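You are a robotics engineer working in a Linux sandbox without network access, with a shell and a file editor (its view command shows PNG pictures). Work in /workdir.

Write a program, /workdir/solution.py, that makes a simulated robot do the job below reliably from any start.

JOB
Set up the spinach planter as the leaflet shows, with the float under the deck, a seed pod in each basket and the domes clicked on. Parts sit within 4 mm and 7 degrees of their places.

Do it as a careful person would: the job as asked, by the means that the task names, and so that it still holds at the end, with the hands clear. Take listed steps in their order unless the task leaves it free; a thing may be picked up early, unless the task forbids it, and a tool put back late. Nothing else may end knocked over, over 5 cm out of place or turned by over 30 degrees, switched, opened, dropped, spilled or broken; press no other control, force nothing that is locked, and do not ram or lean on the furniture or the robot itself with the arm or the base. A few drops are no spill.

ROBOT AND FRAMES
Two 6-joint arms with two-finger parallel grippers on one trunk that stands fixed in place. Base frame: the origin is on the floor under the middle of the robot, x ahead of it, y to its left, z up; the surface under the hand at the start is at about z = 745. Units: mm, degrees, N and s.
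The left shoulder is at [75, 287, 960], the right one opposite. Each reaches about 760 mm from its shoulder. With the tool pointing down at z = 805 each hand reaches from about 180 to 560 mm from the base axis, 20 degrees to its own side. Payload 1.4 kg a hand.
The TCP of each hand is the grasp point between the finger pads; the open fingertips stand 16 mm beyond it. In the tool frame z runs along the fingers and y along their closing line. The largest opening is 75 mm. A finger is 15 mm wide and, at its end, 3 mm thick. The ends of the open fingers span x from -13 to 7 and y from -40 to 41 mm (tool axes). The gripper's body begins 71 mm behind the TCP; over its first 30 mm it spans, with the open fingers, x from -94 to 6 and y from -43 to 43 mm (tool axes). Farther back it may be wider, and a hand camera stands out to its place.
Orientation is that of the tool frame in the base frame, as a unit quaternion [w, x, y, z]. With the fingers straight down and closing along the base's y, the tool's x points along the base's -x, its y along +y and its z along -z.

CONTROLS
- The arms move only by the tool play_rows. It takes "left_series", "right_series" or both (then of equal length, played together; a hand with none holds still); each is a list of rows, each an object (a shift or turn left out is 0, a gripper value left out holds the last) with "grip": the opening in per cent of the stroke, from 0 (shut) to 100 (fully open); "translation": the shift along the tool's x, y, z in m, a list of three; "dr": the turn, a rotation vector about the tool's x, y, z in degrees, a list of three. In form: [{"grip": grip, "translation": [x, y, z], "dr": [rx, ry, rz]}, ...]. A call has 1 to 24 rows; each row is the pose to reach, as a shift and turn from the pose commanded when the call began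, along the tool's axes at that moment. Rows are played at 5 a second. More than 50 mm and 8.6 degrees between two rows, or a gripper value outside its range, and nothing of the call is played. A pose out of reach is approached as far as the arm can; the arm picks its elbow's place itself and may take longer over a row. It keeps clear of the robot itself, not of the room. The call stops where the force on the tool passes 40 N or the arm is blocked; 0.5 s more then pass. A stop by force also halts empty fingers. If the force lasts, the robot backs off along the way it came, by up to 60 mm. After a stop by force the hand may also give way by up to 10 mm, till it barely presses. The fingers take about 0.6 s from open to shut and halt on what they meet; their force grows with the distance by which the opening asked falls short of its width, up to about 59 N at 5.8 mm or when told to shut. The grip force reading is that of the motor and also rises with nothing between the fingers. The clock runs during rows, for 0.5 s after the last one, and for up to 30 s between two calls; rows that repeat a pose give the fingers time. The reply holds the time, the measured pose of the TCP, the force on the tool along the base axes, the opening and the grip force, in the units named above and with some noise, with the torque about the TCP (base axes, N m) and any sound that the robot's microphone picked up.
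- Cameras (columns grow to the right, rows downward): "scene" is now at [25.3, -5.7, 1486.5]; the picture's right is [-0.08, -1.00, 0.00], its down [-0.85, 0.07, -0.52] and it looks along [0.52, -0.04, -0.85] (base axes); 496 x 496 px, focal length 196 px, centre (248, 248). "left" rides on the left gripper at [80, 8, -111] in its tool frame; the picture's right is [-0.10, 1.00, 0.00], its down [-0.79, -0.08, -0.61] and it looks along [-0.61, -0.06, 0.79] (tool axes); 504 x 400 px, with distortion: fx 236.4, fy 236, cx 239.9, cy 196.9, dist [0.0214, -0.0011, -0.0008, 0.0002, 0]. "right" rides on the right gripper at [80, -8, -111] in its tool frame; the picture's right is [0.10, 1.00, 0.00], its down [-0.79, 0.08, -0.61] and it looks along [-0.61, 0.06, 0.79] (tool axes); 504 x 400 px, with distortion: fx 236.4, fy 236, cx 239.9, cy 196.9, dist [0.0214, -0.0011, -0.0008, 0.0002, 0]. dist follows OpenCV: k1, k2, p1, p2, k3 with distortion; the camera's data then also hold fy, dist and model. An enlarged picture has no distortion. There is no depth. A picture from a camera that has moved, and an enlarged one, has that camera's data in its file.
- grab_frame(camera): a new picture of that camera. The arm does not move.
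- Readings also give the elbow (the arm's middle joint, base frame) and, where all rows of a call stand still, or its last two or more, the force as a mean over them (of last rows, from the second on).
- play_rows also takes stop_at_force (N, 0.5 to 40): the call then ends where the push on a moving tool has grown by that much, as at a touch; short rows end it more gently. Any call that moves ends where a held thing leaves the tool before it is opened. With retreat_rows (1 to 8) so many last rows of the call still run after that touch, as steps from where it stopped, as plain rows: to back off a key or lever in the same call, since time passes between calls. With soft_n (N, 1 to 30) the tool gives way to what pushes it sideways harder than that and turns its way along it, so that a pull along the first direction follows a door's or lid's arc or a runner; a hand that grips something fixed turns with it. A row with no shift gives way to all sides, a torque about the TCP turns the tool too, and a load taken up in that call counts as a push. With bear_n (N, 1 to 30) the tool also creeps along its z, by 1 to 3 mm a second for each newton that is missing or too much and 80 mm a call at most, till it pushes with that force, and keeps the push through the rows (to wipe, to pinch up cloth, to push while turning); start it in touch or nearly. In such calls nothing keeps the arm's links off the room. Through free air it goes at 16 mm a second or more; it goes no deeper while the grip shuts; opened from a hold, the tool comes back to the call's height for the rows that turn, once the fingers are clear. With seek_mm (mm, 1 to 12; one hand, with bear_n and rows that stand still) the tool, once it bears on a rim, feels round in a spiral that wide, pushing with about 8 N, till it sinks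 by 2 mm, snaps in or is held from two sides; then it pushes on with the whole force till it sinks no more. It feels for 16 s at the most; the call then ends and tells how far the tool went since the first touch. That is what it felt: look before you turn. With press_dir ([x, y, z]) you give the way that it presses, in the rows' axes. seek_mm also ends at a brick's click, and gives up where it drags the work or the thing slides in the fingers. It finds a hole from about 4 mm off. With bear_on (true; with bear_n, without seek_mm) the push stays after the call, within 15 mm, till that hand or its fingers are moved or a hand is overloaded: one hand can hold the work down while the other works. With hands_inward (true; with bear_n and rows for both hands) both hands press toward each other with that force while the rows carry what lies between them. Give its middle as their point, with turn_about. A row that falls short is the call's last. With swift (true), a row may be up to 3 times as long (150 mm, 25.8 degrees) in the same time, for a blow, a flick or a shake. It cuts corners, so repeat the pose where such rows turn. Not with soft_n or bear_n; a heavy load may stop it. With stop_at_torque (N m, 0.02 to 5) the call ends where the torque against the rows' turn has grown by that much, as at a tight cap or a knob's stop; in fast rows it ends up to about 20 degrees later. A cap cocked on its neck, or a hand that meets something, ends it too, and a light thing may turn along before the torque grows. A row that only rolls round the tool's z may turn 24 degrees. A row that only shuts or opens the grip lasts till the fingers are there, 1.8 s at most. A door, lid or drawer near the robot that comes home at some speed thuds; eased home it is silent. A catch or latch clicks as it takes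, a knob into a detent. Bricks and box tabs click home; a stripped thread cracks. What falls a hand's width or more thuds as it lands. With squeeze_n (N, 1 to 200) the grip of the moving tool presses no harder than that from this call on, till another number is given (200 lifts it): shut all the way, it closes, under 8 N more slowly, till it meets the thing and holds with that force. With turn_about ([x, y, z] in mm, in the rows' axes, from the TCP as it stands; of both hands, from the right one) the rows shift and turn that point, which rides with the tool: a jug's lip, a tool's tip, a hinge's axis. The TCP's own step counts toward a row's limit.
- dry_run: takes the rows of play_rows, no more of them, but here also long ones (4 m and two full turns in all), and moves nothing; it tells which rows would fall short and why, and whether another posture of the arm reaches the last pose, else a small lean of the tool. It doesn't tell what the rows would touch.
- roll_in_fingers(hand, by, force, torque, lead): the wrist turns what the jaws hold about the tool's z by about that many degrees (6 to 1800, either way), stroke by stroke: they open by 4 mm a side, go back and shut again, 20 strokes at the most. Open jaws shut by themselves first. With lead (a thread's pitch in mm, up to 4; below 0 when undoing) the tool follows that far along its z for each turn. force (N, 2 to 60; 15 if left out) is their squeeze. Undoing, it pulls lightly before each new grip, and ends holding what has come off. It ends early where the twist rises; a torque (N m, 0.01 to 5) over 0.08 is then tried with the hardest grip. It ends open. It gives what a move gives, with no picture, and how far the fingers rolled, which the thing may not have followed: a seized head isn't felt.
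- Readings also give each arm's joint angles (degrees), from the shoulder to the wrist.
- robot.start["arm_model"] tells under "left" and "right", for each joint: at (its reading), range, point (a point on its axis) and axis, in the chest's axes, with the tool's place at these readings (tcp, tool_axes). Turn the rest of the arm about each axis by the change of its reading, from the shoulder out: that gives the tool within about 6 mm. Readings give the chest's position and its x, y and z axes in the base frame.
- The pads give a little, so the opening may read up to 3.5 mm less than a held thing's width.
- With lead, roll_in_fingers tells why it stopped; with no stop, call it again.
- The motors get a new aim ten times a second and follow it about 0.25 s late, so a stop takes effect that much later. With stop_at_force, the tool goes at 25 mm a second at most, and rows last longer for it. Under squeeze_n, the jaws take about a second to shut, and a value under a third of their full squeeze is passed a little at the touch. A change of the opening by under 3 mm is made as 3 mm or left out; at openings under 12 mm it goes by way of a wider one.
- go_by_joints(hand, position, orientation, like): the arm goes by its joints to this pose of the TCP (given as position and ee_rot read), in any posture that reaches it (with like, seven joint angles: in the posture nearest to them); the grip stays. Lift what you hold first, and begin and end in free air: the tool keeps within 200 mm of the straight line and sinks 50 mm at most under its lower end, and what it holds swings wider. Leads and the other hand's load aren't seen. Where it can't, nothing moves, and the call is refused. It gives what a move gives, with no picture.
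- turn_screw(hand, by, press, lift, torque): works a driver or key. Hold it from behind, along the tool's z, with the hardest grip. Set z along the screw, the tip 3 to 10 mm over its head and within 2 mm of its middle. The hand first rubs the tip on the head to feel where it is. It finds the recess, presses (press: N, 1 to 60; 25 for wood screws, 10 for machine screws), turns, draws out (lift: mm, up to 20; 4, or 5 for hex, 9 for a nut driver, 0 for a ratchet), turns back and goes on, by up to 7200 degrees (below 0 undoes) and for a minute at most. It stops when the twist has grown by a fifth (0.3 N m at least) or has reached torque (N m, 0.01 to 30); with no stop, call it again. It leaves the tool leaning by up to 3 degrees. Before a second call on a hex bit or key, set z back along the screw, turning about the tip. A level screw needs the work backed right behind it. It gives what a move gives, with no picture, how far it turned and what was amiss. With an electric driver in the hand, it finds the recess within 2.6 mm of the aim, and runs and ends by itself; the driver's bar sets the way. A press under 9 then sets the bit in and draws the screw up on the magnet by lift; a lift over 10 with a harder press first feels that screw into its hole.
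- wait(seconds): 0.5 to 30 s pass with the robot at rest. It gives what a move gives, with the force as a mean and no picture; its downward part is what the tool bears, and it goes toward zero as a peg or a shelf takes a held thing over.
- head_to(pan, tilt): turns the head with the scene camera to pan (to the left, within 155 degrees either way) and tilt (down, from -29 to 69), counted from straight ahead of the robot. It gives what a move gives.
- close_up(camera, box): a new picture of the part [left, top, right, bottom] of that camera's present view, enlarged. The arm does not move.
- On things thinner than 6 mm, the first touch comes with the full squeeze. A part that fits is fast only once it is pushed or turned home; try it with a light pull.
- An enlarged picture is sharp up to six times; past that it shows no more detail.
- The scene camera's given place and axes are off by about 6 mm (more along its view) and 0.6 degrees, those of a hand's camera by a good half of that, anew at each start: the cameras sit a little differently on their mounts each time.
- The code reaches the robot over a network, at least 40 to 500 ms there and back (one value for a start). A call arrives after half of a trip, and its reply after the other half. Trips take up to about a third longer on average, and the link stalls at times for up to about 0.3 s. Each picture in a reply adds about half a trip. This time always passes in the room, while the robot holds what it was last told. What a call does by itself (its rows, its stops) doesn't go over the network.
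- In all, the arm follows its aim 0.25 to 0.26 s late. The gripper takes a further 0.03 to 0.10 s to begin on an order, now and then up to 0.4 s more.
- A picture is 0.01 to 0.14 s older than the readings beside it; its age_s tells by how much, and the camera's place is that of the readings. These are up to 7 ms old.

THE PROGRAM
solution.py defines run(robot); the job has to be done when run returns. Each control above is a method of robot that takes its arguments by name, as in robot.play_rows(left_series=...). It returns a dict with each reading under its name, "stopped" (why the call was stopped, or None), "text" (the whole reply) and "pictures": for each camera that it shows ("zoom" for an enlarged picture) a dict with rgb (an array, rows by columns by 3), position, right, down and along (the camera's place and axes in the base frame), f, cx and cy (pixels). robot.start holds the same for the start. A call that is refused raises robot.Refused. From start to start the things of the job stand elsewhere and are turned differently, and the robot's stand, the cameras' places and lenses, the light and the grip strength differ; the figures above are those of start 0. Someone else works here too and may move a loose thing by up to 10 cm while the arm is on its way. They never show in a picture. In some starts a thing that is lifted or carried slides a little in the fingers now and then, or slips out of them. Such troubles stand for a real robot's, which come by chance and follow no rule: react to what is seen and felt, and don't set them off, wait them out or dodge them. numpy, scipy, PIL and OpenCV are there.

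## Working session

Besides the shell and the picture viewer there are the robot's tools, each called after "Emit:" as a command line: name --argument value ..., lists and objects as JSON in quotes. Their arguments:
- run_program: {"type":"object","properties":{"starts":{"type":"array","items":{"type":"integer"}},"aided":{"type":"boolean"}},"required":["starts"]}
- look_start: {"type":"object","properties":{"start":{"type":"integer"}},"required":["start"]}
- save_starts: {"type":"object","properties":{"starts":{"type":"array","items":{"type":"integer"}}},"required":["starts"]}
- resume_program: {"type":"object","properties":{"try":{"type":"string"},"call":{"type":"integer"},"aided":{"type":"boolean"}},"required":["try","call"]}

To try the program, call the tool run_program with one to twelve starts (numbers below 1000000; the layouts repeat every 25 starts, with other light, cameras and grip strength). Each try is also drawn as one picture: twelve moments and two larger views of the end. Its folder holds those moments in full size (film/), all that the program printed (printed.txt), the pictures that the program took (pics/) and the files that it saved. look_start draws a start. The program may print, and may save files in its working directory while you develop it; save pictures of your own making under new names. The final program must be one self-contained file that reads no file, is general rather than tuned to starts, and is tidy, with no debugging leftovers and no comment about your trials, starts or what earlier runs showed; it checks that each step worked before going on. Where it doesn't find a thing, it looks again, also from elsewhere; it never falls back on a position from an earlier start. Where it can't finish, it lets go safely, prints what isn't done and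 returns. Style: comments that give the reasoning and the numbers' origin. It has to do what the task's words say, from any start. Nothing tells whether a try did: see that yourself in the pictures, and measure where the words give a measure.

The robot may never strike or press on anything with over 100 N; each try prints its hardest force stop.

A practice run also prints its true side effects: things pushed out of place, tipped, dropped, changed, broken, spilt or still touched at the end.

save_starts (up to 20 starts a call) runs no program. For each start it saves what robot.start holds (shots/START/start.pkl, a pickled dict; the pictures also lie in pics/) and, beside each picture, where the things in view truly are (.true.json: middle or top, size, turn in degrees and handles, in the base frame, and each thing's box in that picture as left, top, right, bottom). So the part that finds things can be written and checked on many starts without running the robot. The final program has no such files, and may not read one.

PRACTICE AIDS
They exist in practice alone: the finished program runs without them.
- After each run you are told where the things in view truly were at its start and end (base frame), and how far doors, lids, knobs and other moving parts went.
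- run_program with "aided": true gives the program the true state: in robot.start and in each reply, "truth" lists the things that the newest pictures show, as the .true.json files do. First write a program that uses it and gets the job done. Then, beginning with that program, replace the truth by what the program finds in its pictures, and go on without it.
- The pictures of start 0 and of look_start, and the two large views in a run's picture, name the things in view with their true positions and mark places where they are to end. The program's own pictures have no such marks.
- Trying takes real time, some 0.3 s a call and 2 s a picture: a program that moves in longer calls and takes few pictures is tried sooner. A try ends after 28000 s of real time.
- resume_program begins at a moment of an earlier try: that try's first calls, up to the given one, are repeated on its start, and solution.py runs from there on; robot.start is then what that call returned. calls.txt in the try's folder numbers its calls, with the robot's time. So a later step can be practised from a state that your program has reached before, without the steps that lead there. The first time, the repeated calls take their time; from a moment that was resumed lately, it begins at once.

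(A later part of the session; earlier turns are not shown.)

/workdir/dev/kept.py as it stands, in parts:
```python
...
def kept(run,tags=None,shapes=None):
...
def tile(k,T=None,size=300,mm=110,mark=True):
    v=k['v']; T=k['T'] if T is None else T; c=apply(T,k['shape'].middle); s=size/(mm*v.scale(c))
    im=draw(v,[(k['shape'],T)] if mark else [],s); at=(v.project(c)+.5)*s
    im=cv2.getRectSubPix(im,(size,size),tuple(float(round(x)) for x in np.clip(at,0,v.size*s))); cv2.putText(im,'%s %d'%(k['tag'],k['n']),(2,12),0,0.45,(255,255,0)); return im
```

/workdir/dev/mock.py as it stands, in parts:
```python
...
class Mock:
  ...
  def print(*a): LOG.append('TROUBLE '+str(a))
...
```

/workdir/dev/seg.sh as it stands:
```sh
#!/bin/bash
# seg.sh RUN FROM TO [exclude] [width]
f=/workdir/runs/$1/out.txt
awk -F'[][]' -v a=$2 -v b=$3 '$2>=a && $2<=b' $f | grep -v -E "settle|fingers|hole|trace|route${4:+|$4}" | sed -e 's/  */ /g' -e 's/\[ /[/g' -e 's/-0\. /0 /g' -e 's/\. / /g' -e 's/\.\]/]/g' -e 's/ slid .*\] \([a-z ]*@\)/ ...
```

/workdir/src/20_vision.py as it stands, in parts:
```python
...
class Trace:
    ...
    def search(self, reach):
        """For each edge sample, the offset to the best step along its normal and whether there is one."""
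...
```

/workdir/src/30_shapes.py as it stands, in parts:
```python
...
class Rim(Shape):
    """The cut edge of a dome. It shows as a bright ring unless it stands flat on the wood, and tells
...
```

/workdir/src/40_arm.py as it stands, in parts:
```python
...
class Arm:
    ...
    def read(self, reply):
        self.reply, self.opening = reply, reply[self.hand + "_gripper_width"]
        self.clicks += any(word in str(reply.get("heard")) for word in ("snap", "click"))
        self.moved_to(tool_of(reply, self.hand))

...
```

```bash
cd /workdir && dev/seg.sh 023_start4 420 560 "survey|again|seated|basket|lined|wiggled" 170 | head -70
```

```text
[420] ===== 10 dome cpu 102
[424] plan right 2.4 [395.7 -390.3 772.8] tilt 1 q [-21 35 107 38 -2 55] 64 hold [0 0 17] 0
[426] rim 0.44 23 2.3 [-1.9 2.6 0.3 3.5 16.4 0.8] dome@[400 -389 773] t16 ERR [3.4 2.2 -0.9] t0
[426] plan right 1.7 [397.2 -390.4 772.7] tilt 1 q [-21 35 107 39 -2 55] 64 hold [0 0 20] 0
[428] close 0.92 0.71 76 2.2 [-1 -1.4 0.4 0.8 -1 0 ] dome@[396 -392 774] t2 ERR [-0.7 -1 -0.2] t0
[429] reach [-2.4 1.4 -1.8 0.2 0.2 0.3]
[433] grip [-0.9 -0.3 -1.6 -0.3 0.5 -0.3] width 41.4 44
[435] SLIDE dome [-2.2 0.1 6.7] [378.0, -22.0, 893.0] 2
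[436] held 0.98 0.89 50 6.4 [1 0 -6.1 2.2 1.3 0 ] dome@[385 -27 894] t3 ERR [-1.8 1.5 0.7] t2
[437] place q [35 36 73 71 -3 82] (-2.0000000000000107, 58)
[440] bearings 0.92 0.77 165 [0.1 -1.2 -0.6 0.1 -0.1 0.1] dome@[322 -27 882] t0 ERR [-3.5 1 4.8] t1
[442] lower [1.3 0.6] [1.5, 0.3, 2.2] dome@[321 -27 871] t0 ERR [-4 0.7 5.4] t1
[445] lower [0.5 9 ] [1.6, -0.2, 9.1] dome@[322 -27 869] t0 ERR [-3.2 0.1 4.4] t1
[447] lower [0.7 10.6] [2.2, -0.2, 8.2] dome@[322 -27 869] t1 ERR [-3.3 0.3 4.4] t1
[450] held 0.92 0.78 47 2.8 [2 -1.3 -5.3 0.7 0.4 0 ] dome@[387 -31 894] t1 ERR [-0.8 -1.1 -0.1] t1
[451] place q [35 37 72 72 -1 82] (-2.000000000000007, 58)
[454] bearings 0.93 0.78 168 [-0.2 -0.1 -0.1 0 -0.1 0 ] dome@[322 -26 882] t0 ERR [-3.4 1.1 3.9] t1
[458] lower [0.4 0.7] [-0.1, -0.5, 3.1] dome@[322 -27 871] t0 ERR [-3 0.6 4.5] t1
[460] lower [1.2 10.3] [0.4, 0.9, 7.0] dome@[322 -27 871] t1 ERR [-3.8 0.1 3.7] t1
[462] lower [1.4 12 ] [2.6, 0.7, 8.7] dome@[322 -26 871] t1 ERR [-3.7 -0.2 3.7] t1
[465] held 0.94 0.8 48 2.1 [2.1 -1.5 -4.9 0.5 0.1 0 ] dome@[387 -31 895] t1 ERR [-0.3 -1.1 -0.3] t1
[466] place q [35 37 72 73 -1 83] (-2.0000000000000284, 58)
[469] bearings 0.93 0.78 169 [0.1 -0.2 -0.2 0 -0.1 -0.1] dome@[323 -27 880] t0 ERR [-3 1.5 3.5] t1
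[473] lower [0.7 0.5] [0.4, 0.5, 2.7] dome@[325 -27 871] t0 ERR [-3.9 -0.6 4.2] t1
[475] lower [1 10.1] [2.0, 0.5, 8.9] dome@[325 -27 870] t1 ERR [-3.8 -0.4 3.5] t0
[477] lower [2 11.9] [1.5, -1.5, 9.0] dome@[325 -25 871] t1 ERR [-3.9 -0.4 3.6] t0
[480] held 0.92 0.76 47 1.7 [1.9 -1.5 -4.4 0.1 0.5 0 ] dome@[387 -31 895] t1 ERR [-0.6 -2 0.2] t1
[481] place q [35 37 72 73 -1 83] (-2.000000000000057, 58)
[484] bearings 0.93 0.78 169 [0 0 0 0 0 0] dome@[320 -26 882] t0 ERR [-3.6 0.9 3.8] t1
[488] lower [1 -0.6] [-0.4, 0.7, 0.5] dome@[320 -27 870] t0 ERR [-2.8 0.2 4.2] t1
[490] lower [0.7 7.7] [1.5, 0.9, 7.3] dome@[320 -27 868] t0 ERR [-3.4 0.2 3.1] t1
[492] lower [1.4 9.2] [1.5, -0.9, 7.6] dome@[320 -26 868] t0 ERR [-3.2 0.1 2.9] t1
[496] lower [3.4 3.6] [-1.4, -0.8, 5.6] dome@[394 -389 779] t0 ERR [-0.4 1 5.1] t1
[504] plan right 3.7 [416.5 -536.1 767.1] tilt 21 q [-39 50 80 49 -3 56] 64 hold [-1 0 19.8] 20
[506] rim 0.79 41 0.4 [-0.3 -2.3 -1.6 -4 2.4 0.3] dome@[419 -539 767] t17 ERR [1.2 0.7 -0.8] t18
[506] plan right 3.2 [418.8 -538.4 766.6] tilt 17 q [-37 51 79 50 1 57] 64 hold [-1 0 19.8] 20
[508] close 0.89 0.66 72 3.6 [-1.8 -0.8 0.9 0.3 -1.3 -0.4] dome@[417 -540 768] t18 ERR [-1 -0.2 0.2] t18
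[509] reach [-1.5 1 -0.8 0.1 0.2 0.2]
[511] grip [-1.8 0.9 -1.5 0 0.2 0.1] width 41.9 44
[515] held 0.19 0.12 10 2.0 [-0.1 -0.9 0.1 1.2 0.9 0.1] dome@[325 -28 927] t2 ERR [-2.9 -0.2 -2.3] t1
[515] TAKEN as slid dome@[334 -28 920] t8 ERR [6.8 -0.2 -8.9] t1
[516] place q [49 18 93 59 15 65] (-2.000000000000039, 59)
[519] bearings 0.86 0.59 189 [-0.2 -1.3 -0.4 0.1 0.2 0.1] dome@[320 -26 881] t0 ERR [5.9 -4.6 -8 ] t8
[525] lower [0.8 -1.9] [-0.6, -2.4, 0.7] dome@[321 -25 869] t0 ERR [5.6 -5.3 -7.1] t8
[528] lower [0.7 7.7] [-1.0, 0.6, 5.8] dome@[322 -26 868] t0 ERR [5.7 -4.8 -6.9] t8
[530] lower [3.4 8.4] [0.8, 1.1, 6.6] dome@[325 -26 867] t1 ERR [5.2 -5 -6.9] t9
[533] held 0.62 0.13 32 1.4 [0 -0.3 0.2 -1.1 0.3 -0.1] dome@[325 -27 918] t1 ERR [6.7 -5.4 -6.6] t8
[534] place q [54 25 85 71 24 86] (-2.0000000000000178, 59)
[537] bearings 0.87 0.64 192 [0.1 0.3 -0.5 0 0.1 0.1] dome@[321 -29 879] t0 ERR [6.3 -4 -7.6] t8
[541] lower [0.5 -1 ] [0.4, 0.6, 1.7] dome@[321 -30 870] t0 ERR [5.8 -5.3 -7.3] t8
[543] lower [2.4 7.7] [-2.4, -0.1, 6.5] dome@[324 -29 868] t1 ERR [6.1 -5.7 -8 ] t8
[545] lower [0.8 0.8] [0.1, -2.1, -0.8] dome@[321 -29 860] t0 ERR [5.7 -5.3 -7.5] t8
[553] bearings 0.84 0.7 237 [0.2 -1.3 -0.9 0.1 0.1 0.1] None
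[555] touch right [44 26 91 61 7 76] [-0.4 0.3 3.3 0.1 0.2 0 ] (([-8.5, 111.9, 105 ]), 17, -137.0)
[557] touch right [44 25 91 60 7 76] [1.8 0.9 2.4 0.2 -0.8 0 ] (([-9.5, 112.9, 105 ]), 17, -137.0)
[558] push 15 [2.6 -0.5 0.3 -0.1 -0.8 0.1] [0.5, 0.8, 18.5] dome@[325 -28 861] t0 ERR [10.2 -5.2 -1.2] t17
[559] push 18 [2.3 -0.3 -0.2 -0.1 -0.7 -0.1] [0.6, -0.3, 21.7] dome@[325 -28 861] t0 ERR [10.2 -5.2 -1.2] t17
[560] push 21 [1.4 -1.7 -1.6 -0.3 -0.6 -0.1] [-1.0, 0.0, 23.0] dome@[325 -28 861] t0 ERR [10.2 -5.2 -1.2] t17
```

```bash
cd /workdir && grep -h SLIDE runs/02[0-3]*/out.txt | cut -c1-90 | awk '{printf "%s | ", $0} END{print ""}' | sed -e 's/  */ /g' -e 's/SLIDE //g' -e 's/\.0//g'| cut -c1-5000; dev/seg.sh 023_start4 560 735 "survey|again|basket|lined|wiggled|bearings|place|reach|close" 150 | head -60
```

```text
[320] pod [-1.4 4.1 -4.1] [413, -137, 926] 1 | [659] dome [-2.8 -4.4 1.8] [477, -30, 900] 1 | [674] dome [ 3.1 -3.4 1.4] [490, -25, 896] 5 | [677] dome [-3.1 2.7 -2.4] [418, -35, 897] 1 | [686] dome [ 4.4 -7. 5.9] [491, -26, 889] 4 | [689] dome [-4.4 6. -6.5] [421, -34, 898] 1 | [700] dome [ 3.3 -5.8 5.6] [494, -25, 893] 5 | [703] dome [-3.5 5.3 -5.6] [418, -33, 898] 1 | [730] dome [-0.5 -3.9 2.4] [494, -20, 898] 6 | [788] dome [-3.6 1.9 -2.2] [358, -361, 808] 1 | [807] dome [ 1.7 -14.5 11.9] [503, -17, 890] 9 | [810] dome [-0. 12.4 -9.6] [425, -32, 896] 2 | [827] dome [-3.5 1.6 -3.2] [357, -361, 809] 1 | [197] basket [ 0.1 -3.1 -3.9] [365, 125, 865] 1 | [81] float [ 5.9 -4.8 0.7] [313, -240, 914] 2 | [87] float [-4.1 2. -2.7] [315, -245, 871] 1 | [365] basket [-1.4 -2.4 -6. ] [314, -134, 864] 0 | [424] basket [-10.1 5.7 -0.8] [315, -23, 884] 1 | [453] pod [ 2.9 2. -3.5] [374, -194, 906] 1 | [529] pod [-0. 4.1 2.2] [386, -90, 898] 43 | [696] dome [-152.4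 507.1 124.2] [318, -80, 861] 0 | [699] dome [ 4.6 2.5 -2.3] [318, -80, 861] 0 | [700] dome [ -3.9 -1. -18.8] [318, -80, 861] 0 | [704] dome [ -7.3 1.2 -12.3] [318, -80, 861] 0 | [710] dome [13.1 2. 31.4] [318, -80, 861] 0 | [711] dome [-5.4 -1.3 -0.1] [318, -80, 861] 0 | [714] dome [ 3.3 2.1 -2.2] [318, -80, 861] 0 | [715] dome [ -5.7 -0.7 -17.5] [318, -80, 861] 0 | [721] dome [ -6.7 0.6 -12.3] [318, -80, 861] 0 | [727] dome [11.8 1.3 32.7] [318, -80, 861] 0 | [731] dome [ 6.5 -0.1 -2.3] [318, -80, 861] 0 | [732] dome [ -6.7 -0.5 -16.8] [318, -80, 861] 0 | [736] dome [-7.6 1.2 -9.2] [318, -80, 861] 0 | [744] dome [12.7 1.8 30.7] [318, -80, 861] 0 | [745] dome [-5.3 -0.9 2.3] [318, -80, 861] 0 | [749] dome [ -7.7 1.7 -17.4] [318, -80, 861] 0 | [756] dome [ -7.1 -0.8 -11.1] [318, -80, 861] 0 | [761] dome [12.5 0.9 31.3] [318, -80, 861] 0 | [856] dome [ 4.7 -16.1 3.7] [315, -136, 861] 0 | [857] dome [ -8.1 -0.5 -17.2] [315, -136, 861] 0 | [861] dome [ -5.5 -3.4 -14.1] [315, -136, 861] 0 | [864] dome [-2.8 2.4 -3.4] [315, -136, 861] 0 | [977] post [-1.7 1.6 4.4] [320, 29, 965] 3 | [981] post [ 4.2 -2.4 0.7] [227, -505, 1025] 25 | [663] dome [-42.1 42.7 7.6] [316, -79, 861] 0 | [664] dome [ -3.3 0.7 -18.3] [316, -79, 861] 0 | [673] dome [ -2. 3.5 -14.7] [316, -79, 861] 0 | [674] dome [ 1.9 -3.9 1.7] [316, -79, 861] 0 | [676] dome [-4.5 2.5 -5.8] [316, -79, 861] 0 | [679] dome [ 5.4 0.7 34.8] [316, -79, 861] 0 | [683] dome [-43.4 41. 6.2] [316, -79, 861] 0 | [684] dome [ -5.9 -1.8 -16.3] [316, -79, 861] 0 | [689] dome [ -2.4 1.6 -12.2] [316, -79, 861] 0 | [693] dome [-4.4 2.2 -7.3] [316, -79, 861] 0 | [696] dome [ 5.9 -0. 34. ] [315, -79, 861] 0 | [700] dome [-41.8 39.8 7.8] [315, -79, 861] 0 | [701] dome [ -4.9 0.7 -17.5] [315, -79, 861] 0 | [705] dome [ -1.4 3.2 -12.9] [315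, -79, 861] 0 | [708] dome [-4.3 2.4 -2. ] [315, -79, 861] 0 | [711] dome [ 4.9 0.4 34.6] [315, -79, 861] 0 | [715] dome [-45.3 43.4 9.7] [315, -79, 861] 0 | [716] dome [ -4.1 2.6 -18.8] [315, -79, 861] 0 | [722] dome [ -3.5 3.4 -13. ] [315, -79, 861] 0 | [725] dome [-1.4 -1.2 -5.1] [315, -79, 861] 0 | [728] dome [ 5.9 0. 33.2] [315, -79, 861] 0 | [752] dome [-33.3 -51.8 5.2] [315, -79, 861] 0 | [753] dome [ -2.4 -0.7 -18.6] [315, -79, 861] 0 | [757] dome [ -3.2 -1.1 -12.2] [315, -79, 861] 0 | [762] dome [-1.6 -0.6 -5.2] [315, -79, 861] 0 | [765] dome [ 5.2 -0.8 34.2] [315, -79, 861] 0 | [770] dome [ -4. -0.2 -18.3] [315, -79, 861] 0 | [775] dome [ -4.8 -1.7 -15.6] [315, -79, 861] 0 | [776] dome [3.4 1.5 4. ] [315, -79, 861] 0 | [778] dome [-1.1 0.2 -6. ] [315, -79, 861] 0 | [140] basket [-4.1 -1.8 -0.7] [397, -191, 884] 1 | [367] dome [ 4.6 -0.7 -1. ] [318, -24, 921] 1 | [413] dome [ 1.7 -4.3 -0.6] [317, -81, 900] 15 | [469] dome [ 3. -4.9 -1.3] [422, -75, 898] 25 | [588] dome [-19.7 0.9 -48.5] [317, -22, 861] 0 | [591] dome [-22.3 -10.3 -4.2] [317, -22, 861] 0 | [592] dome [ -5. 1.8 -16.9] [317, -22, 861] 0 | [597] dome [ -4.6 -0.5 -12.1] [317, -22, 861] 0 | [603] dome [ -4.8 -1.7 -11.5] [317, -22, 861] 0 | [328] basket [ 0.2 4.4 -3.6] [336, -82, 882] 1 | [410] pod [-2. 4.4 -3.8] [416, -139, 925] 1 | [516] pod [-4.6 1.4 -1.2] [640, 286, 820] 5 | [699] dome [-44. 42.1 -4.7] [416, -84, 861] 0 | [700] dome [ 2.6 1.4 -16.4] [416, -84, 861] 0 | [709] dome [ -1.9 0.2 -13.4] [416, -84, 861] 0 | [711] dome [-1.7 -0.2 -7.4] [416, -85, 861] 0 | [809] light bar [-26.7 -35.5 -18.7] [433, -73, 1054] 6 | [812] light bar [19.8 19.7 21.7] [418, -83, 1017] 0 | [213] basket [ 6.4 -0.2 4.1] [367, 119, 898] 1 | [438] dome [ 48.9 109.2 -20.4] [368, 178, 861] 0 | [439] dome [ -6.3 1.5 -17.9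] [368, 178, 861] 0 | [445] dome [ -5.7 0.3 -12. ] [368, 178, 861] 0 | [448] dome [-1.3 0.2 -6.2] [368, 178, 861] 0 | [519] dome [-24.1 53.2 8. ] [316, -79, 861] 0 | [520] dome [ -7.1 -1. -17.2] [316, -79, 861] 0 | [524] dome [ -2.6 0.5 -11.5] [316, -79, 861] 0 | [531] dome [12.2 0.2 32.5] [316, -79, 861] 0 | [535] dome [-30. 54.7 11.1] [316, -79, 861] 0 | [536] dome [ -7.1 -1.8 -16.3] [316, -79, 861] 0 | [540] dome [ -5.2 3.2
[560] push 21 [1.4 -1.7 -1.6 -0.3 -0.6 -0.1] [-1.0, 0.0, 23.0] dome@[325 -28 861] t0 ERR [10.2 -5.2 -1.2] t17
[561] push 24 [2.1 -1.6 -1.5 -0.7 -0.4 -0.1] [-1.3, -0.2, 24.1] dome@[325 -28 861] t0 ERR [10.2 -5.2 -1.2] t17
[562] push 27 [0.9 -2.3 -2.3 -0.3 -0.6 -0.1] [-0.5, 0.8, 26.6] dome@[325 -28 861] t0 ERR [10.2 -5.2 -1.2] t17
[566] seated dome [0.3100000023841858, 0.27000001072883606, 0.18000000715255737] TRUE (([-9.5, 112.9, 105 ]), 17, -137.0)
[571] touch right [44 26 91 62 7 76] [-0.6 0.1 3.6 0.1 0.2 0.1] (([-9.5, 112.9, 105 ]), 17, -137.0)
[573] touch right [44 25 92 60 7 76] [1.2 -0.1 3.2 0.2 -0.7 0.3] (([-9.5, 112.9, 105 ]), 17, -137.0)
[574] plan right 3.8 [324.8 -28.1 863 ] tilt 0 q [40 28 95 58 -3 87] 64 hold [0 0 20] 0
[580] grip [-0.6 0.2 -0.3 0.3 0.2 0 ] width 41.4 44
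[584] lower [1.1 4 ] [0.7, 1.0, 3.6] dome@[423 -29 780] t0 ERR [2.6 -8.5 -0.3] t16
[590] seated dome [-0.4099999964237213, -0.6800000071525574, 0.5799999833106995] TRUE (([99.5, 110.8, 17 ]), 0, -155.0)
[593] plan right 3.6 [249.2 -506 767.5] tilt 20 q [-46 29 120 35 -5 -27] 64 hold [1 0 19.8] 20
[595] rim 0.7 35 2.2 [8.7 4.1 -3.2 15.2 -19.6 -0.9] dome@[250 -507 768] t25 ERR [1.3 0.6 -1.5] t25
[595] plan right 3.0 [247.2 -507.2 772.5] tilt 0 q [-30 33 120 38 15 -58] 64 hold [0 0 17] 20
[597] rim 0.6 31 1.8 [-11 -2.4 -0.5 0.1 52 1.5] dome@[252 -509 769] t31 ERR [2.7 -0.6 -1 ] t25
[597] plan right 2.9 [248.4 -506.2 769.9] tilt 23 q [-44 25 124 33 -6 -54] 64 hold [1 0 19.8] 20
[599] rim 0.69 35 5.3 [3.4 1 8.2 3.5 2.8 0.3] dome@[249 -510 782] t4 ERR [0.1 -1.9 11.8] t25
[599] plan right 2.9 [244.9 -510 772.9] tilt 0 q [-31 33 120 38 16 -58] 64 hold [0 0 17] 20
[607] grip [-0.1 0.2 -0.3 -0.4 -0.7 0 ] width 42.1 44
[609] SLIDE dome [4.5 -0.2 0.9] [445.0, -19.0, 896.0] 24
[610] held 0.06 0.02 3 1.7 [0.9 -1.7 1 -0.3 -0.1 0 ] dome@[455 -28 900] t0 ERR [2 -1.2 4.3] t24
[636] lower [6.9 14.1] [0.0, 1.4, 7.1] dome@[330 -32 885] t3 ERR [0.2 -3.1 0.8] t20
[639] held 0.08 0.02 4 0.4 [0.8 -0.2 0.5 0 -0.1 0 ] dome@[457 -29 901] t0 ERR [3.8 -2.2 2 ] t24
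[651] lower [4.8 14.1] [-0.9, 4.6, 8.7] dome@[328 -28 885] t2 ERR [1.8 -3.4 0.8] t21
[654] held 0.09 0.02 4 0.5 [0.4 -0.9 0.4 -0.1 0 0 ] dome@[457 -31 901] t0 ERR [3.5 -3.8 1.9] t23
[666] lower [4.4 13.8] [-0.4, 4.1, 8.2] dome@[328 -28 885] t2 ERR [1.7 -3.1 -0.4] t21
[669] held 0.17 0.02 8 0.4 [0.3 0.5 1 -0.1 -0.1 0 ] dome@[457 -28 902] t0 ERR [4.1 -2.6 1.6] t23
[681] lower [7.3 13.5] [-0.1, 2.3, 8.2] dome@[336 -29 884] t3 ERR [1.5 -3.1 -0.8] t20
[685] lower [3 2.9] [-1.7, 0.5, 4.0] dome@[243 -512 779] t1 ERR [-3.5 -3.2 3.5] t23
[691] seated dome [-0.4000000059604645, -0.6800000071525574, 0.7400000095367432] TRUE (([99.4, 110.9, 17 ]), 0, -155.0)
[694] plan right 4.1 [394 -389.6 772.8] tilt 1 q [-21 35 108 38 -2 55] 64 hold [0 0 17] 0
[696] rim 0.46 24 6.5 [-5.9 -1.9 10 -27.6 35.1 -1.4] dome@[399 -385 779] t44 ERR [4.2 5.2 4.8] t0
[696] plan right 3.3 [395.3 -390.1 772.8] tilt 1 q [-21 35 107 38 -2 55] 64 hold [0 0 17] 0
[702] grip [-2.3 1.2 -2.1 0.3 0.2 0 ] width 41.9 44
[704] SLIDE dome [-3.4 -3.6 -1.6] [396.0, -122.0, 897.0] 1
[706] held 0.88 0.57 42 2.9 [-0.3 0.8 2.4 -1.1 0.4 0 ] dome@[383 -76 902] t1 ERR [-2 1.5 0.8] t1
[714] lower [0.6 -2.4] [1.6, 1.8, 0.9] dome@[319 -29 868] t0 ERR [-0.5 -0.1 -1.6] t1
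[718] lower [0.7 4.2] [-0.3, 0.6, 3.9] dome@[320 -29 865] t0 ERR [-0.6 0.4 -2.5] t1
[719] lower [0.5 5.8] [0.8, 1.9, 5.4] dome@[320 -28 865] t0 ERR [-0.9 0.6 -2.5] t1
[724] seated dome [0.25, 0.1899999976158142, 0.1899999976158142] TRUE (([0.3, 108.9, 105 ]), 0, 0.0)
[729] touch right [44 26 91 61 7 76] [-0.1 0.5 2.1 0.2 0.2 0.2] (([0.3, 108.9, 105 ]), 0, 0.0)
[730] HEARD snap None
[730] push 15 [-0.1 -0.6 -1 -0.1 0.1 -0.1] [-0.4, -0.8, 18.1] dome@[325 -28 861] t0 ERR [0.4 -1.1 -0.2] t0
[734] seated dome [0.25, 0.1899999976158142, 0.23000000417232513] TRUE (([0.3, 108.9, 104 ]), 0, 0.0)
[734] ===== 11 dome cpu 127
[735] seated dome [-0.4000000059604645, -0.6899999976158142, 0.75] TRUE (([0.3, 108.9, 104 ]), 0, 0.0)
```

```bash
cd /workdir && cat > /tmp/v1.py <<'EOF'
exec(open('/workdir/dev/kept.py').read())
K=kept('023_start4',['held'],['dome'])
K=[k for k in K if k['n'] in (436,515,533,793,930) or k['n']>860][:8]
ims=[]
for k in K:
    k['shape']=Rim(k['held'][1,:2]); k['shape'].middle=10*Z
    ims.append(tile(k,size=300,mm=90))
while len(ims)%4: ims.append(ims[0]*0)
cv2.imwrite('/tmp/a.png',np.vstack([np.hstack(ims[i:i+4]) for i in range(0,len(ims),4)])[...,::-1])
EOF
python3 /tmp/v1.py
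```

```text
(no output)
```

View /tmp/a.png

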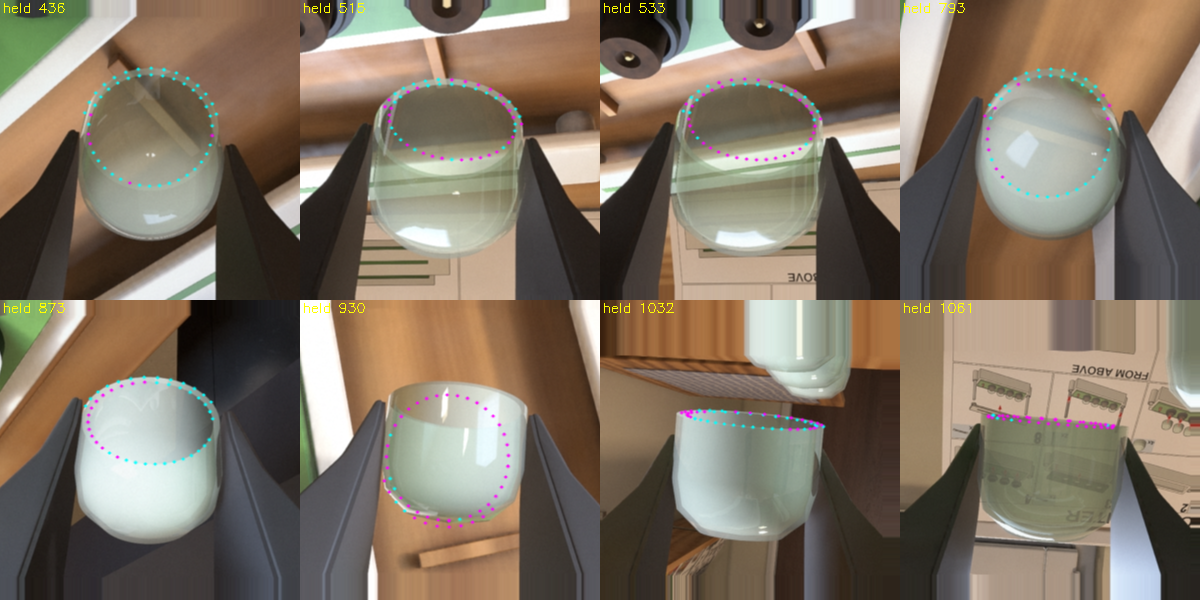

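```bash
cd /workdir && dev/seg.sh 023_start4 855 1125 "survey|again|basket|lined|wiggled|bearings|place|reach|seated|SLIDE|lower" 140 | head -70
```

```text
[855] ===== 13 dome cpu 138
[859] plan right 4.5 [532.5 -536.8 767 ] tilt 21 q [-32 73 36 63 -10 35] 64 hold [-1 0 19.8] 20
[861] rim 0.94 49 3.5 [1.2 -2.3 -2.1 -4.1 0.9 -1 ] dome@[535 -538 768] t18 ERR [211.6 -398.2 -93.4] t0
[861] plan right 4.3 [534.4 -537.8 767.3] tilt 18 q [-31 73 36 61 -11 20] 64 hold [-1 0 19.8] 20
[863] close 0.88 0.68 70 3.3 [-1.3 0.9 0.1 0.2 -0.5 -0.2] dome@[533 -537 768] t18 ERR [209.9 -397.3 -93 ] t0
[869] grip [-5.5 3.9 -6 0.2 0 -0.2] width 41.9 44
[873] held 0.74 0.25 35 3.0 [-0.2 -1.3 3 0.4 0.6 0.1] dome@[263 -195 902] t1 ERR [-60.3 -54.5 41.5] t0
[889] plan right 6.3 [529.2 -533.3 767.2] tilt 21 q [-30 51 82 21 -9 18] 64 hold [-1.9 0 19.3] 40
[891] rim 1.0 52 0.2 [-0.2 -0.1 -0.7 1.1 3.7 0.7] dome@[531 -534 768] t21 ERR [207.9 -394.3 -92.9] t0
[891] plan right 5.7 [530.4 -533.8 767.9] tilt 21 q [-29 51 82 21 -4 27] 64 hold [-1.9 0 19.3] 40
[893] close 0.86 0.66 75 6.9 [-1 -0.5 1.8 -0.2 -0.7 -0.2] dome@[529 -535 770] t20 ERR [206.3 -394.5 -90.7] t0
[898] grip [-0.5 1.2 -3 -0.3 -0.9 -0.2] width 41.8 44
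[913] plan right 7.0 [528.5 -530.9 767 ] tilt 20 q [-31 75 32 66 -14 14] 64 hold [-1 0 19.8] 20
[915] rim 0.4 21 2.1 [-2 0.3 0 -9.4 19.6 0 ] dome@[524 -526 772] t69 ERR [201.3 -385.6 -88.6] t0
[915] plan right 8.3 [525.2 -527.2 769.9] tilt 77 q [-32 48 91 12 -15 21] 58 hold [2.3 0 18.9] 50
[917] rim 0.98 51 0.9 [-4.8 2.1 1.1 4.3 8.3 1.7] dome@[529 -533 770] t23 ERR [206.1 -392.9 -91.3] t0
[917] plan right 7.3 [529.2 -532.8 768.9] tilt 23 q [-33 76 32 66 -17 15] 64 hold [-1 0 19.8] 20
[919] rim 0.4 21 1.1 [-1.7 0.3 -0.9 0.9 13 -3.6] dome@[523 -527 772] t67 ERR [200.3 -387 -88.9] t0
[919] plan right 8.4 [523.8 -528.5 769.9] tilt 77 q [-33 48 90 13 -17 18] 64 hold [2.3 0 18.9] 50
[922] close 0.63 0.47 54 1.8 [0.9 0.9 1.3 0.1 0.3 -0.5] dome@[524 -527 771] t77 ERR [201.2 -387 -89.6] t0
[926] grip [-0.2 0.2 -0.9 -0.2 -0.6 -0.4] width 41.4 44
[930] held 0.21 0.03 10 1.0 [-0.7 -1.2 1.1 -0.4 0 0 ] dome@[400 -197 899] t1 ERR [77.3 -56.5 37.9] t0
[944] plan right 7.7 [526.6 -529.6 767.1] tilt 21 q [-32 76 31 67 -15 14] 64 hold [-1 0 19.8] 20
[946] rim 0.94 49 0.3 [1.5 -0.2 -0.6 1.6 -0.2 -0.1] dome@[528 -530 769] t25 ERR [204.7 -389.6 -91.9] t0
[946] plan right 7.7 [527.4 -529.2 769 ] tilt 25 q [-29 53 76 30 -2 36] 64 hold [-1.9 0 19.3] 40
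[948] rim 0.84 41 0.7 [1.1 1.1 0 4.4 -1.6 -0.8] dome@[527 -531 769] t25 ERR [204.2 -390.7 -91.6] t0
[948] plan right 7.3 [526.7 -530 769.4] tilt 25 q [-29 52 77 28 -3 34] 64 hold [-1.9 0 19.3] 40
[950] close 0.83 0.69 69 5.6 [-1.9 -1.2 1 -0.2 -0.7 -0.3] dome@[525 -531 771] t25 ERR [201.7 -391.5 -89.9] t0
[954] grip [-2.1 0.9 -3.1 0 -0.5 -0.5] width 41.6 44
[969] plan right 10.8 [525.4 -528.5 767 ] tilt 23 q [-30 62 58 47 -6 31] 64 hold [-1.5 0 19.6] 30
[971] rim 0.91 48 0.3 [1.3 1.6 0.4 6.2 -2.1 -0.6] dome@[525 -528 770] t28 ERR [202.5 -388 -91.3] t0
[971] plan right 9.1 [525.1 -527.4 769.8] tilt 28 q [-28 57 67 42 2 47] 64 hold [-1.9 0 19.3] 40
[973] close 0.88 0.76 65 6.3 [-1.7 -1.8 1.8 0.4 -0.7 -0.4] dome@[523 -530 772] t28 ERR [200.2 -389.6 -88.8] t0
[977] grip [-3 1 -4.4 0.3 -0.2 -0.5] width 41.9 44
[992] plan right 7.4 [526.2 -529 767.1] tilt 21 q [-32 75 32 67 -15 14] 64 hold [-1 0 19.8] 20
[994] rim 0.37 19 2.1 [-3.7 -0.3 1.6 -10.8 19.5 -2.1] dome@[521 -523 774] t66 ERR [198.1 -382.8 -87.1] t0
[994] plan right 10.9 [523 -524.5 769.7] tilt 74 q [-33 50 85 19 -17 17] 58 hold [2.3 0 18.9] 50
[996] rim 1.0 53 0.6 [-2 3.6 2.1 10.2 1.5 0.3] dome@[527 -530 770] t26 ERR [204.1 -390.3 -91.1] t0
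[996] plan right 11.2 [526.3 -529.8 769.8] tilt 26 q [-29 54 74 33 -1 39] 64 hold [0 0 17] 40
[998] rim 0.83 38 1.3 [1.3 1.6 0.1 7.3 -1.6 -0.8] dome@[527 -530 769] t26 ERR [203.7 -389.8 -92.1] t0
[998] plan right 11.0 [526 -528.8 769.4] tilt 26 q [-28 57 67 41 4 48] 64 hold [-1.9 0 19.3] 40
[1000] close 0.85 0.73 63 6.0 [-1.8 -1.7 1.8 0.1 -0.3 -0.1] dome@[524 -531 772] t26 ERR [201.2 -390.8 -89.2] t0
[1004] grip [-1.9 0.6 -2.7 0 -0.3 -0.3] width 41.6 44
[1019] plan right 6.9 [528.2 -528.6 767.1] tilt 20 q [-31 75 33 65 -14 14] 64 hold [-1 0 19.8] 20
[1021] rim 0.96 51 0.3 [1.7 0.7 -0.1 4.6 -1.3 -0.4] dome@[529 -528 769] t28 ERR [206 -388.2 -91.7] t0
[1021] plan right 12.2 [528.5 -527.8 769.4] tilt 28 q [-29 43 107 -14 -5 27] 53 hold [0 0 17] 60
[1023] rim 0.81 35 4.2 [-1.9 4.9 -2.1 12.3 0.1 -0.1] dome@[535 -535 766] t27 ERR [212.2 -394.6 -95.3] t0
[1023] plan right 11.8 [533.7 -533.3 766 ] tilt 27 q [-29 44 105 -12 -2 29] 58 hold [-2.6 0 18.5] 60
[1025] close 0.77 0.57 44 7.0 [-0.7 -0.7 2.9 -0.5 0 0 ] dome@[533 -534 770] t27 ERR [210 -394.1 -91.4] t0
[1028] grip [-3.2 0.6 0.3 0.1 0.3 -0.3] width 41.6 44
[1032] held 0.81 0.25 42 10.0 [-3 -4.5 0.5 3.3 -0.3 0.1] dome@[319 -201 919] t3 ERR [-3.9 -61.1 58.2] t0
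[1048] plan right 7.0 [529 -527.2 767 ] tilt 21 q [-32 74 35 64 -15 16] 64 hold [-1 0 19.8] 20
[1050] rim 0.42 22 2.7 [-3.4 1.4 2.4 -1.4 13 -1.4] dome@[523 -519 775] t68 ERR [200 -379.5 -85.5] t0
[1050] plan right 12.4 [525.4 -521.8 770.7] tilt 76 q [-34 47 97 3 -21 33] 58 hold [2.3 0 18.9] 50
[1052] rim 0.92 48 2.8 [-6.2 6.5 3.9 12.5 3.3 0.9] dome@[529 -528 771] t32 ERR [205.6 -388.4 -89.9] t0
[1052] plan right 11.8 [528.6 -528 770.4] tilt 32 q [-29 44 102 -4 -2 33] 53 hold [0 0 17] 60
[1054] close 0.84 0.58 46 2.6 [-0.7 -0.3 1.2 -0.8 0.5 0.3] dome@[528 -529 772] t31 ERR [205.1 -388.5 -88.7] t0
[1058] grip [-0.8 0.6 -0.3 0 -0.2 0.2] width 41.9 44
[1061] held 0.4 0.12 17 3.6 [-1.2 0.1 2 0 -1.3 0 ] dome@[320 -196 901] t1 ERR [-3.1 -55.6 40 ] t0
[1093] held 0.25 0.07 13 5.0 [-3.7 0.5 1 2.8 -1.3 0 ] dome@[316 -196 907] t3 ERR [-7 -56 46.1] t0
[1122] held 0.26 0.05 13 3.0 [0.1 0.7 1 1.8 -2 0 ] dome@[318 -198 912] t1 ERR [-4.6 -57.8 51.3] t0
```

```bash
cd /workdir && cat > /tmp/v1.py <<'EOF'
exec(open('/workdir/dev/kept.py').read())
K=kept('023_start4',['again'],['dome'])
K=[k for k in K if 590<k['n']<600 or k['n']>855][:12]
ims=[]
for k in K:
    ims.append(tile(k,size=300,mm=110))
while len(ims)%4: ims.append(ims[0]*0)
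cv2.imwrite('/tmp/a.png',np.vstack([np.hstack(ims[i:i+4]) for i in range(0,len(ims),4)])[...,::-1])
EOF
python3 /tmp/v1.py
```

```text
(no output)
```

View /tmp/a.png

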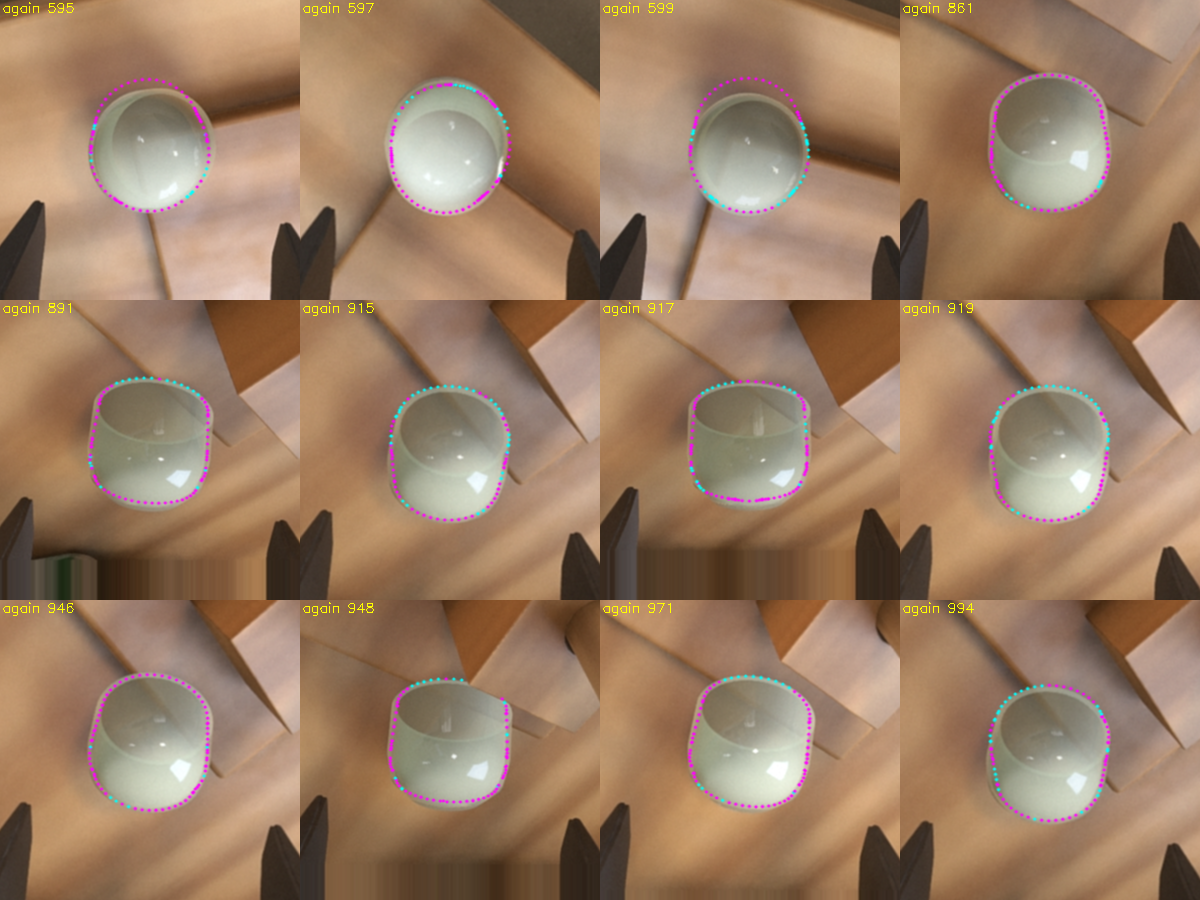

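```bash
cd /workdir && grep -h " rim " runs/023*/out.txt | sed -e 's/\[ */[/g' | awk '{print $3, $4, $5, $(NF), $0}' | python3 -c "
import sys,re
a=[];b=[]
for l in sys.stdin:
    m=re.search(r'\] t(\d+) ERR \[(.*)\] t(\d+)',l); s=float(l.split()[0]); e=max(abs(float(x)) for x in m.group(2).split())
    if e<20: (a if int(m.group(3))<3 else b).append((s,int(m.group(1)),int(m.group(3))))
print('flat',sorted(x[0] for x in a)); print('tilted',sorted(b))
"; dev/seg.sh 023_start3 431 462 "survey|again|basket|lined|wiggled|seated|SLIDE" 150;  dev/seg.sh 023_start3 555 572 "survey|basket|lined|wiggled|seated|SLIDE" 150; dev/seg.sh 023_start11 472 532 "survey|basket|lined|wiggled|seated|SLIDE|bearings" 150; dev/seg.sh 023_start11 561 572 "survey|basket|lined|wiggled|seated|SLIDE" 150
```

```text
flat [0.3, 0.33, 0.33, 0.35, 0.35, 0.35, 0.37, 0.37, 0.37, 0.38, 0.4, 0.42, 0.42, 0.43, 0.44, 0.44, 0.46, 0.51, 0.53, 0.63]
tilted [(0.6, 31, 25), (0.69, 4, 25), (0.7, 25, 25), (0.75, 18, 23), (0.75, 19, 23), (0.79, 17, 18), (0.82, 16, 16), (0.92, 17, 17), (0.92, 18, 18), (0.98, 18, 18)]
[431] ===== 12 dome cpu 73
[435] plan right 4.1 [542.6 -199.1 772.9] tilt 0 q [11 49 81 30 -6 -16] 64 hold [-1 0 19.8] 20
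[437] rim 0.53 28 2.3 [4.7 2.3 -5.3 1.7 2 0 ] dome@[548 -197 769] t3 ERR [4.5 0 -5 ] t0
[437] plan right 2.9 [542.3 -198.9 773.6] tilt 0 q [11 49 81 31 -6 -16] 64 hold [-1 0 19.8] 20
[439] close 1.0 1.0 84 1.6 [-0.5 -0.1 0.3 0.3 0.5 0 ] dome@[542 -199 775] t1 ERR [-1.1 -2 0.6] t0
[440] reach [-0.3 0 0.7 -0.1 0 0.2]
[442] grip [-0.2 0.1 1 -0.1 0 0.2] width 41.8 44
[445] held 0.75 0.42 39 2.1 [-1 0.1 1.9 -0.6 0.5 0 ] dome@[412 70 923] t1 ERR [-0.7 -0.8 -0.5] t1
[446] place q [46 46 50 63 -5 -12] (-1.9999999999999893, 58)
[449] bearings 0.87 0.66 86 [0.1 -0.3 -1.5 0 0 0 ] dome@[412 69 879] t0 ERR [0.3 -1.4 -1.6] t1
[453] lower [1.7 -0.9] [0.3, 1.4, 1.5] dome@[410 69 870] t0 ERR [-0.1 -1.3 -2.2] t1
[457] lower [0.8 7.5] [2.0, 0.6, 5.8] dome@[413 70 868] t1 ERR [-0.8 -2.6 0.8] t1
[459] lower [2.7 9.3] [0.8, -0.2, 5.2] dome@[414 71 868] t1 ERR [-1.8 -2.1 1 ] t1
[462] held 0.85 0.72 44 2.4 [-0.4 0.4 -1.9 -1.3 0.1 0 ] dome@[413 71 901] t1 ERR [-0.5 -1.4 -1.3] t0
[555] ===== 13 dome cpu 84
[559] plan right 3.9 [545.6 -198.8 773 ] tilt 0 q [13 60 59 58 -9 -75] 64 hold [-0.5 0 20 ] 10
[562] rim 0.37 19 1.7 [-0.3 -2.6 -4.7 -19.4 -2.5 0.4] dome@[545 -197 769] t20 ERR [-1.1 0.3 -5.5] t0
[562] again [(0.97, 'dome@[546 -200 774] t0 ERR [-0.1 -2.6 0.2] t0')]
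[562] plan right 2.8 [545.9 -199.7 773.5] tilt 0 q [13 60 59 58 -10 -75] 64 hold [-0.5 0 20 ] 10
[564] close 0.99 0.96 80 0.9 [-0.3 0.3 0.6 -0.1 -0.8 0 ] dome@[545 -199 775] t1 ERR [-0.7 -2.3 0.8] t0
[565] reach [10 3 23.9 0.7 -2.6 0 ]
[572] plan right 4.0 [545.2 -198.8 773 ] tilt 0 q [20 56 70 52 10 -98] 64 hold [0.5 0 20 ] 10
[472] ===== 12 dome cpu 88
[476] plan right 3.1 [470.5 -415.5 772.9] tilt 0 q [-27 40 101 37 -11 96] 64 hold [0 0 17] 10
[478] rim 0.38 20 0.9 [5 -0.2 4.5 -1.4 -34.3 -0.3] dome@[466 -415 775] t33 ERR [-5.3 2.1 1.1] t0
[478] again [(0.98, 'dome@[470 -415 773] t1 ERR [-0.8 1.9 -0.6] t0')]
[478] plan right 2.4 [470.2 -414.9 772.7] tilt 1 q [-27 40 100 38 -11 96] 64 hold [0 0 17] 10
[480] close 0.01 0.01 1 4.3 [2.7 0.4 -0.8 -0.1 0.9 0 ] dome@[473 -415 773] t2 ERR [13.6 -67.6 -1.4] t0
[480] PRINT the dome is no longer under the hand; trying again
[486] plan right 2.1 [458.5 -345.5 772.9] tilt 0 q [-13 38 102 39 -1 80] 64 hold [0 0 17] 0
[488] rim 0.3 16 1.6 [2.4 6 -1.9 35.6 -1.9 -0.5] dome@[460 -348 769] t36 ERR [0.4 -1.5 -5.4] t0
[488] again [(0.95, 'dome@[458 -345 774] t0 ERR [-1.4 2.2 -0.4] t0')]
[488] plan right 1.1 [458.2 -344.6 772.9] tilt 0 q [-13 38 102 40 -1 80] 64 hold [0 0 17] 0
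[490] close 1.0 1.0 80 0.5 [-0.3 0.5 -0.3 0.4 0.5 0 ] dome@[458 -344 773] t1 ERR [-1.5 2.6 -0.7] t0
[491] reach [20.6 -4.4 25.8 -1 -5 -0.2]
[497] plan right 4.0 [555.7 -536.5 766.6] tilt 14 q [-30 69 42 56 -8 17] 64 hold [-1 0 19.8] 20
[499] rim 0.48 25 2.6 [1.6 -0.8 -2.3 0.4 0.6 -0.1] dome@[559 -544 759] t1 ERR [98.9 -196.7 -14.7] t0
[499] again [(0.98, 'dome@[557 -543 762] t0 ERR [97.1 -195.8 -12.4] t0')]
[499] plan right 5.5 [556.8 -542.6 760.9] tilt 0 q [-25 72 38 65 18 82] 64 hold [0 0 17] 20
[502] rim 0.4 21 2.5 [-1.7 -7.7 -5.3 -13.9 2.7 0 ] dome@[560 -543 760] t2 ERR [100.6 -196 -13.5] t0
[502] again [(0.95, 'dome@[561 -539 765] t15 ERR [101.5 -192.3 -8.8] t0')]
[502] plan right 4.1 [561.2 -539 764.4] tilt 15 q [-30 72 38 59 -4 35] 64 hold [-1 0 19.8] 20
[504] rim 0.52 27 4.3 [0.8 -0.8 -1.8 0.7 1.4 -0.1] dome@[559 -542 760] t2 ERR [98.9 -195.3 -14.1] t0
[504] again [(0.99, 'dome@[557 -541 762] t1 ERR [97.7 -194.2 -12.3] t0')]
[504] plan right 6.5 [557.4 -541.1 760.9] tilt 1 q [-25 73 37 66 19 82] 64 hold [0 0 17] 20
[507] close 0.84 0.54 67 1.5 [1.5 -0.4 -0.1 -0.2 0.9 0 ] dome@[559 -541 762] t1 ERR [99.5 -194.6 -12.4] t0
[508] reach [-2.9 0.6 -0.7 0.1 0.6 0.1]
[513] grip [-1.8 0.6 -1.9 0.1 0.4 0 ] width 41.4 44
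[517] held 0.96 0.86 50 0.5 [0.1 0.2 -0.6 1 0.2 0 ] dome@[389 -139 899] t2 ERR [57.1 -53.4 38.4] t0
[518] place q [31 18 99 61 18 93] (-2.000000000000039, 58)
[524] lower [1.3 -0.4] [0.2, 0.9, 0.8] dome@[333 -142 870] t0 ERR [0.3 -56.3 9.4] t0
[528] lower [0.6 6.8] [-0.8, 1.0, 8.2] dome@[333 -142 867] t0 ERR [0.8 -56.2 6.1] t0
[530] lower [0.5 8.5] [0.3, 0.5, 9.7] dome@[334 -141 867] t0 ERR [1.4 -55.3 6.2] t0
[530] PRINT the dome ended 8 mm above and 0 mm beside its place; trying again
[561] ===== 13 dome cpu 108
[565] plan right 2.1 [458.6 -345.3 772.9] tilt 0 q [-13 38 102 39 -2 80] 64 hold [0 0 17] 0
[567] rim 0.33 17 2.1 [2.5 -2.9 -4.3 6.6 -11.2 0.5] dome@[458 -349 769] t13 ERR [-1.9 -2.4 -5.1] t0
[567] again [(0.97, 'dome@[459 -344 774] t0 ERR [-1.1 2.4 -0.4] t0')]
[567] plan right 1.3 [458.6 -344.4 772.8] tilt 0 q [-13 38 102 40 -1 80] 64 hold [0 0 17] 0
[569] close 0.97 0.93 78 0.4 [-0.2 0.3 -0.3 0.3 0.6 0 ] dome@[459 -344 773] t1 ERR [-1.1 2.6 -0.7] t0
[570] reach [18.9 -4 24.7 -1 -4.6 -0.1]
```

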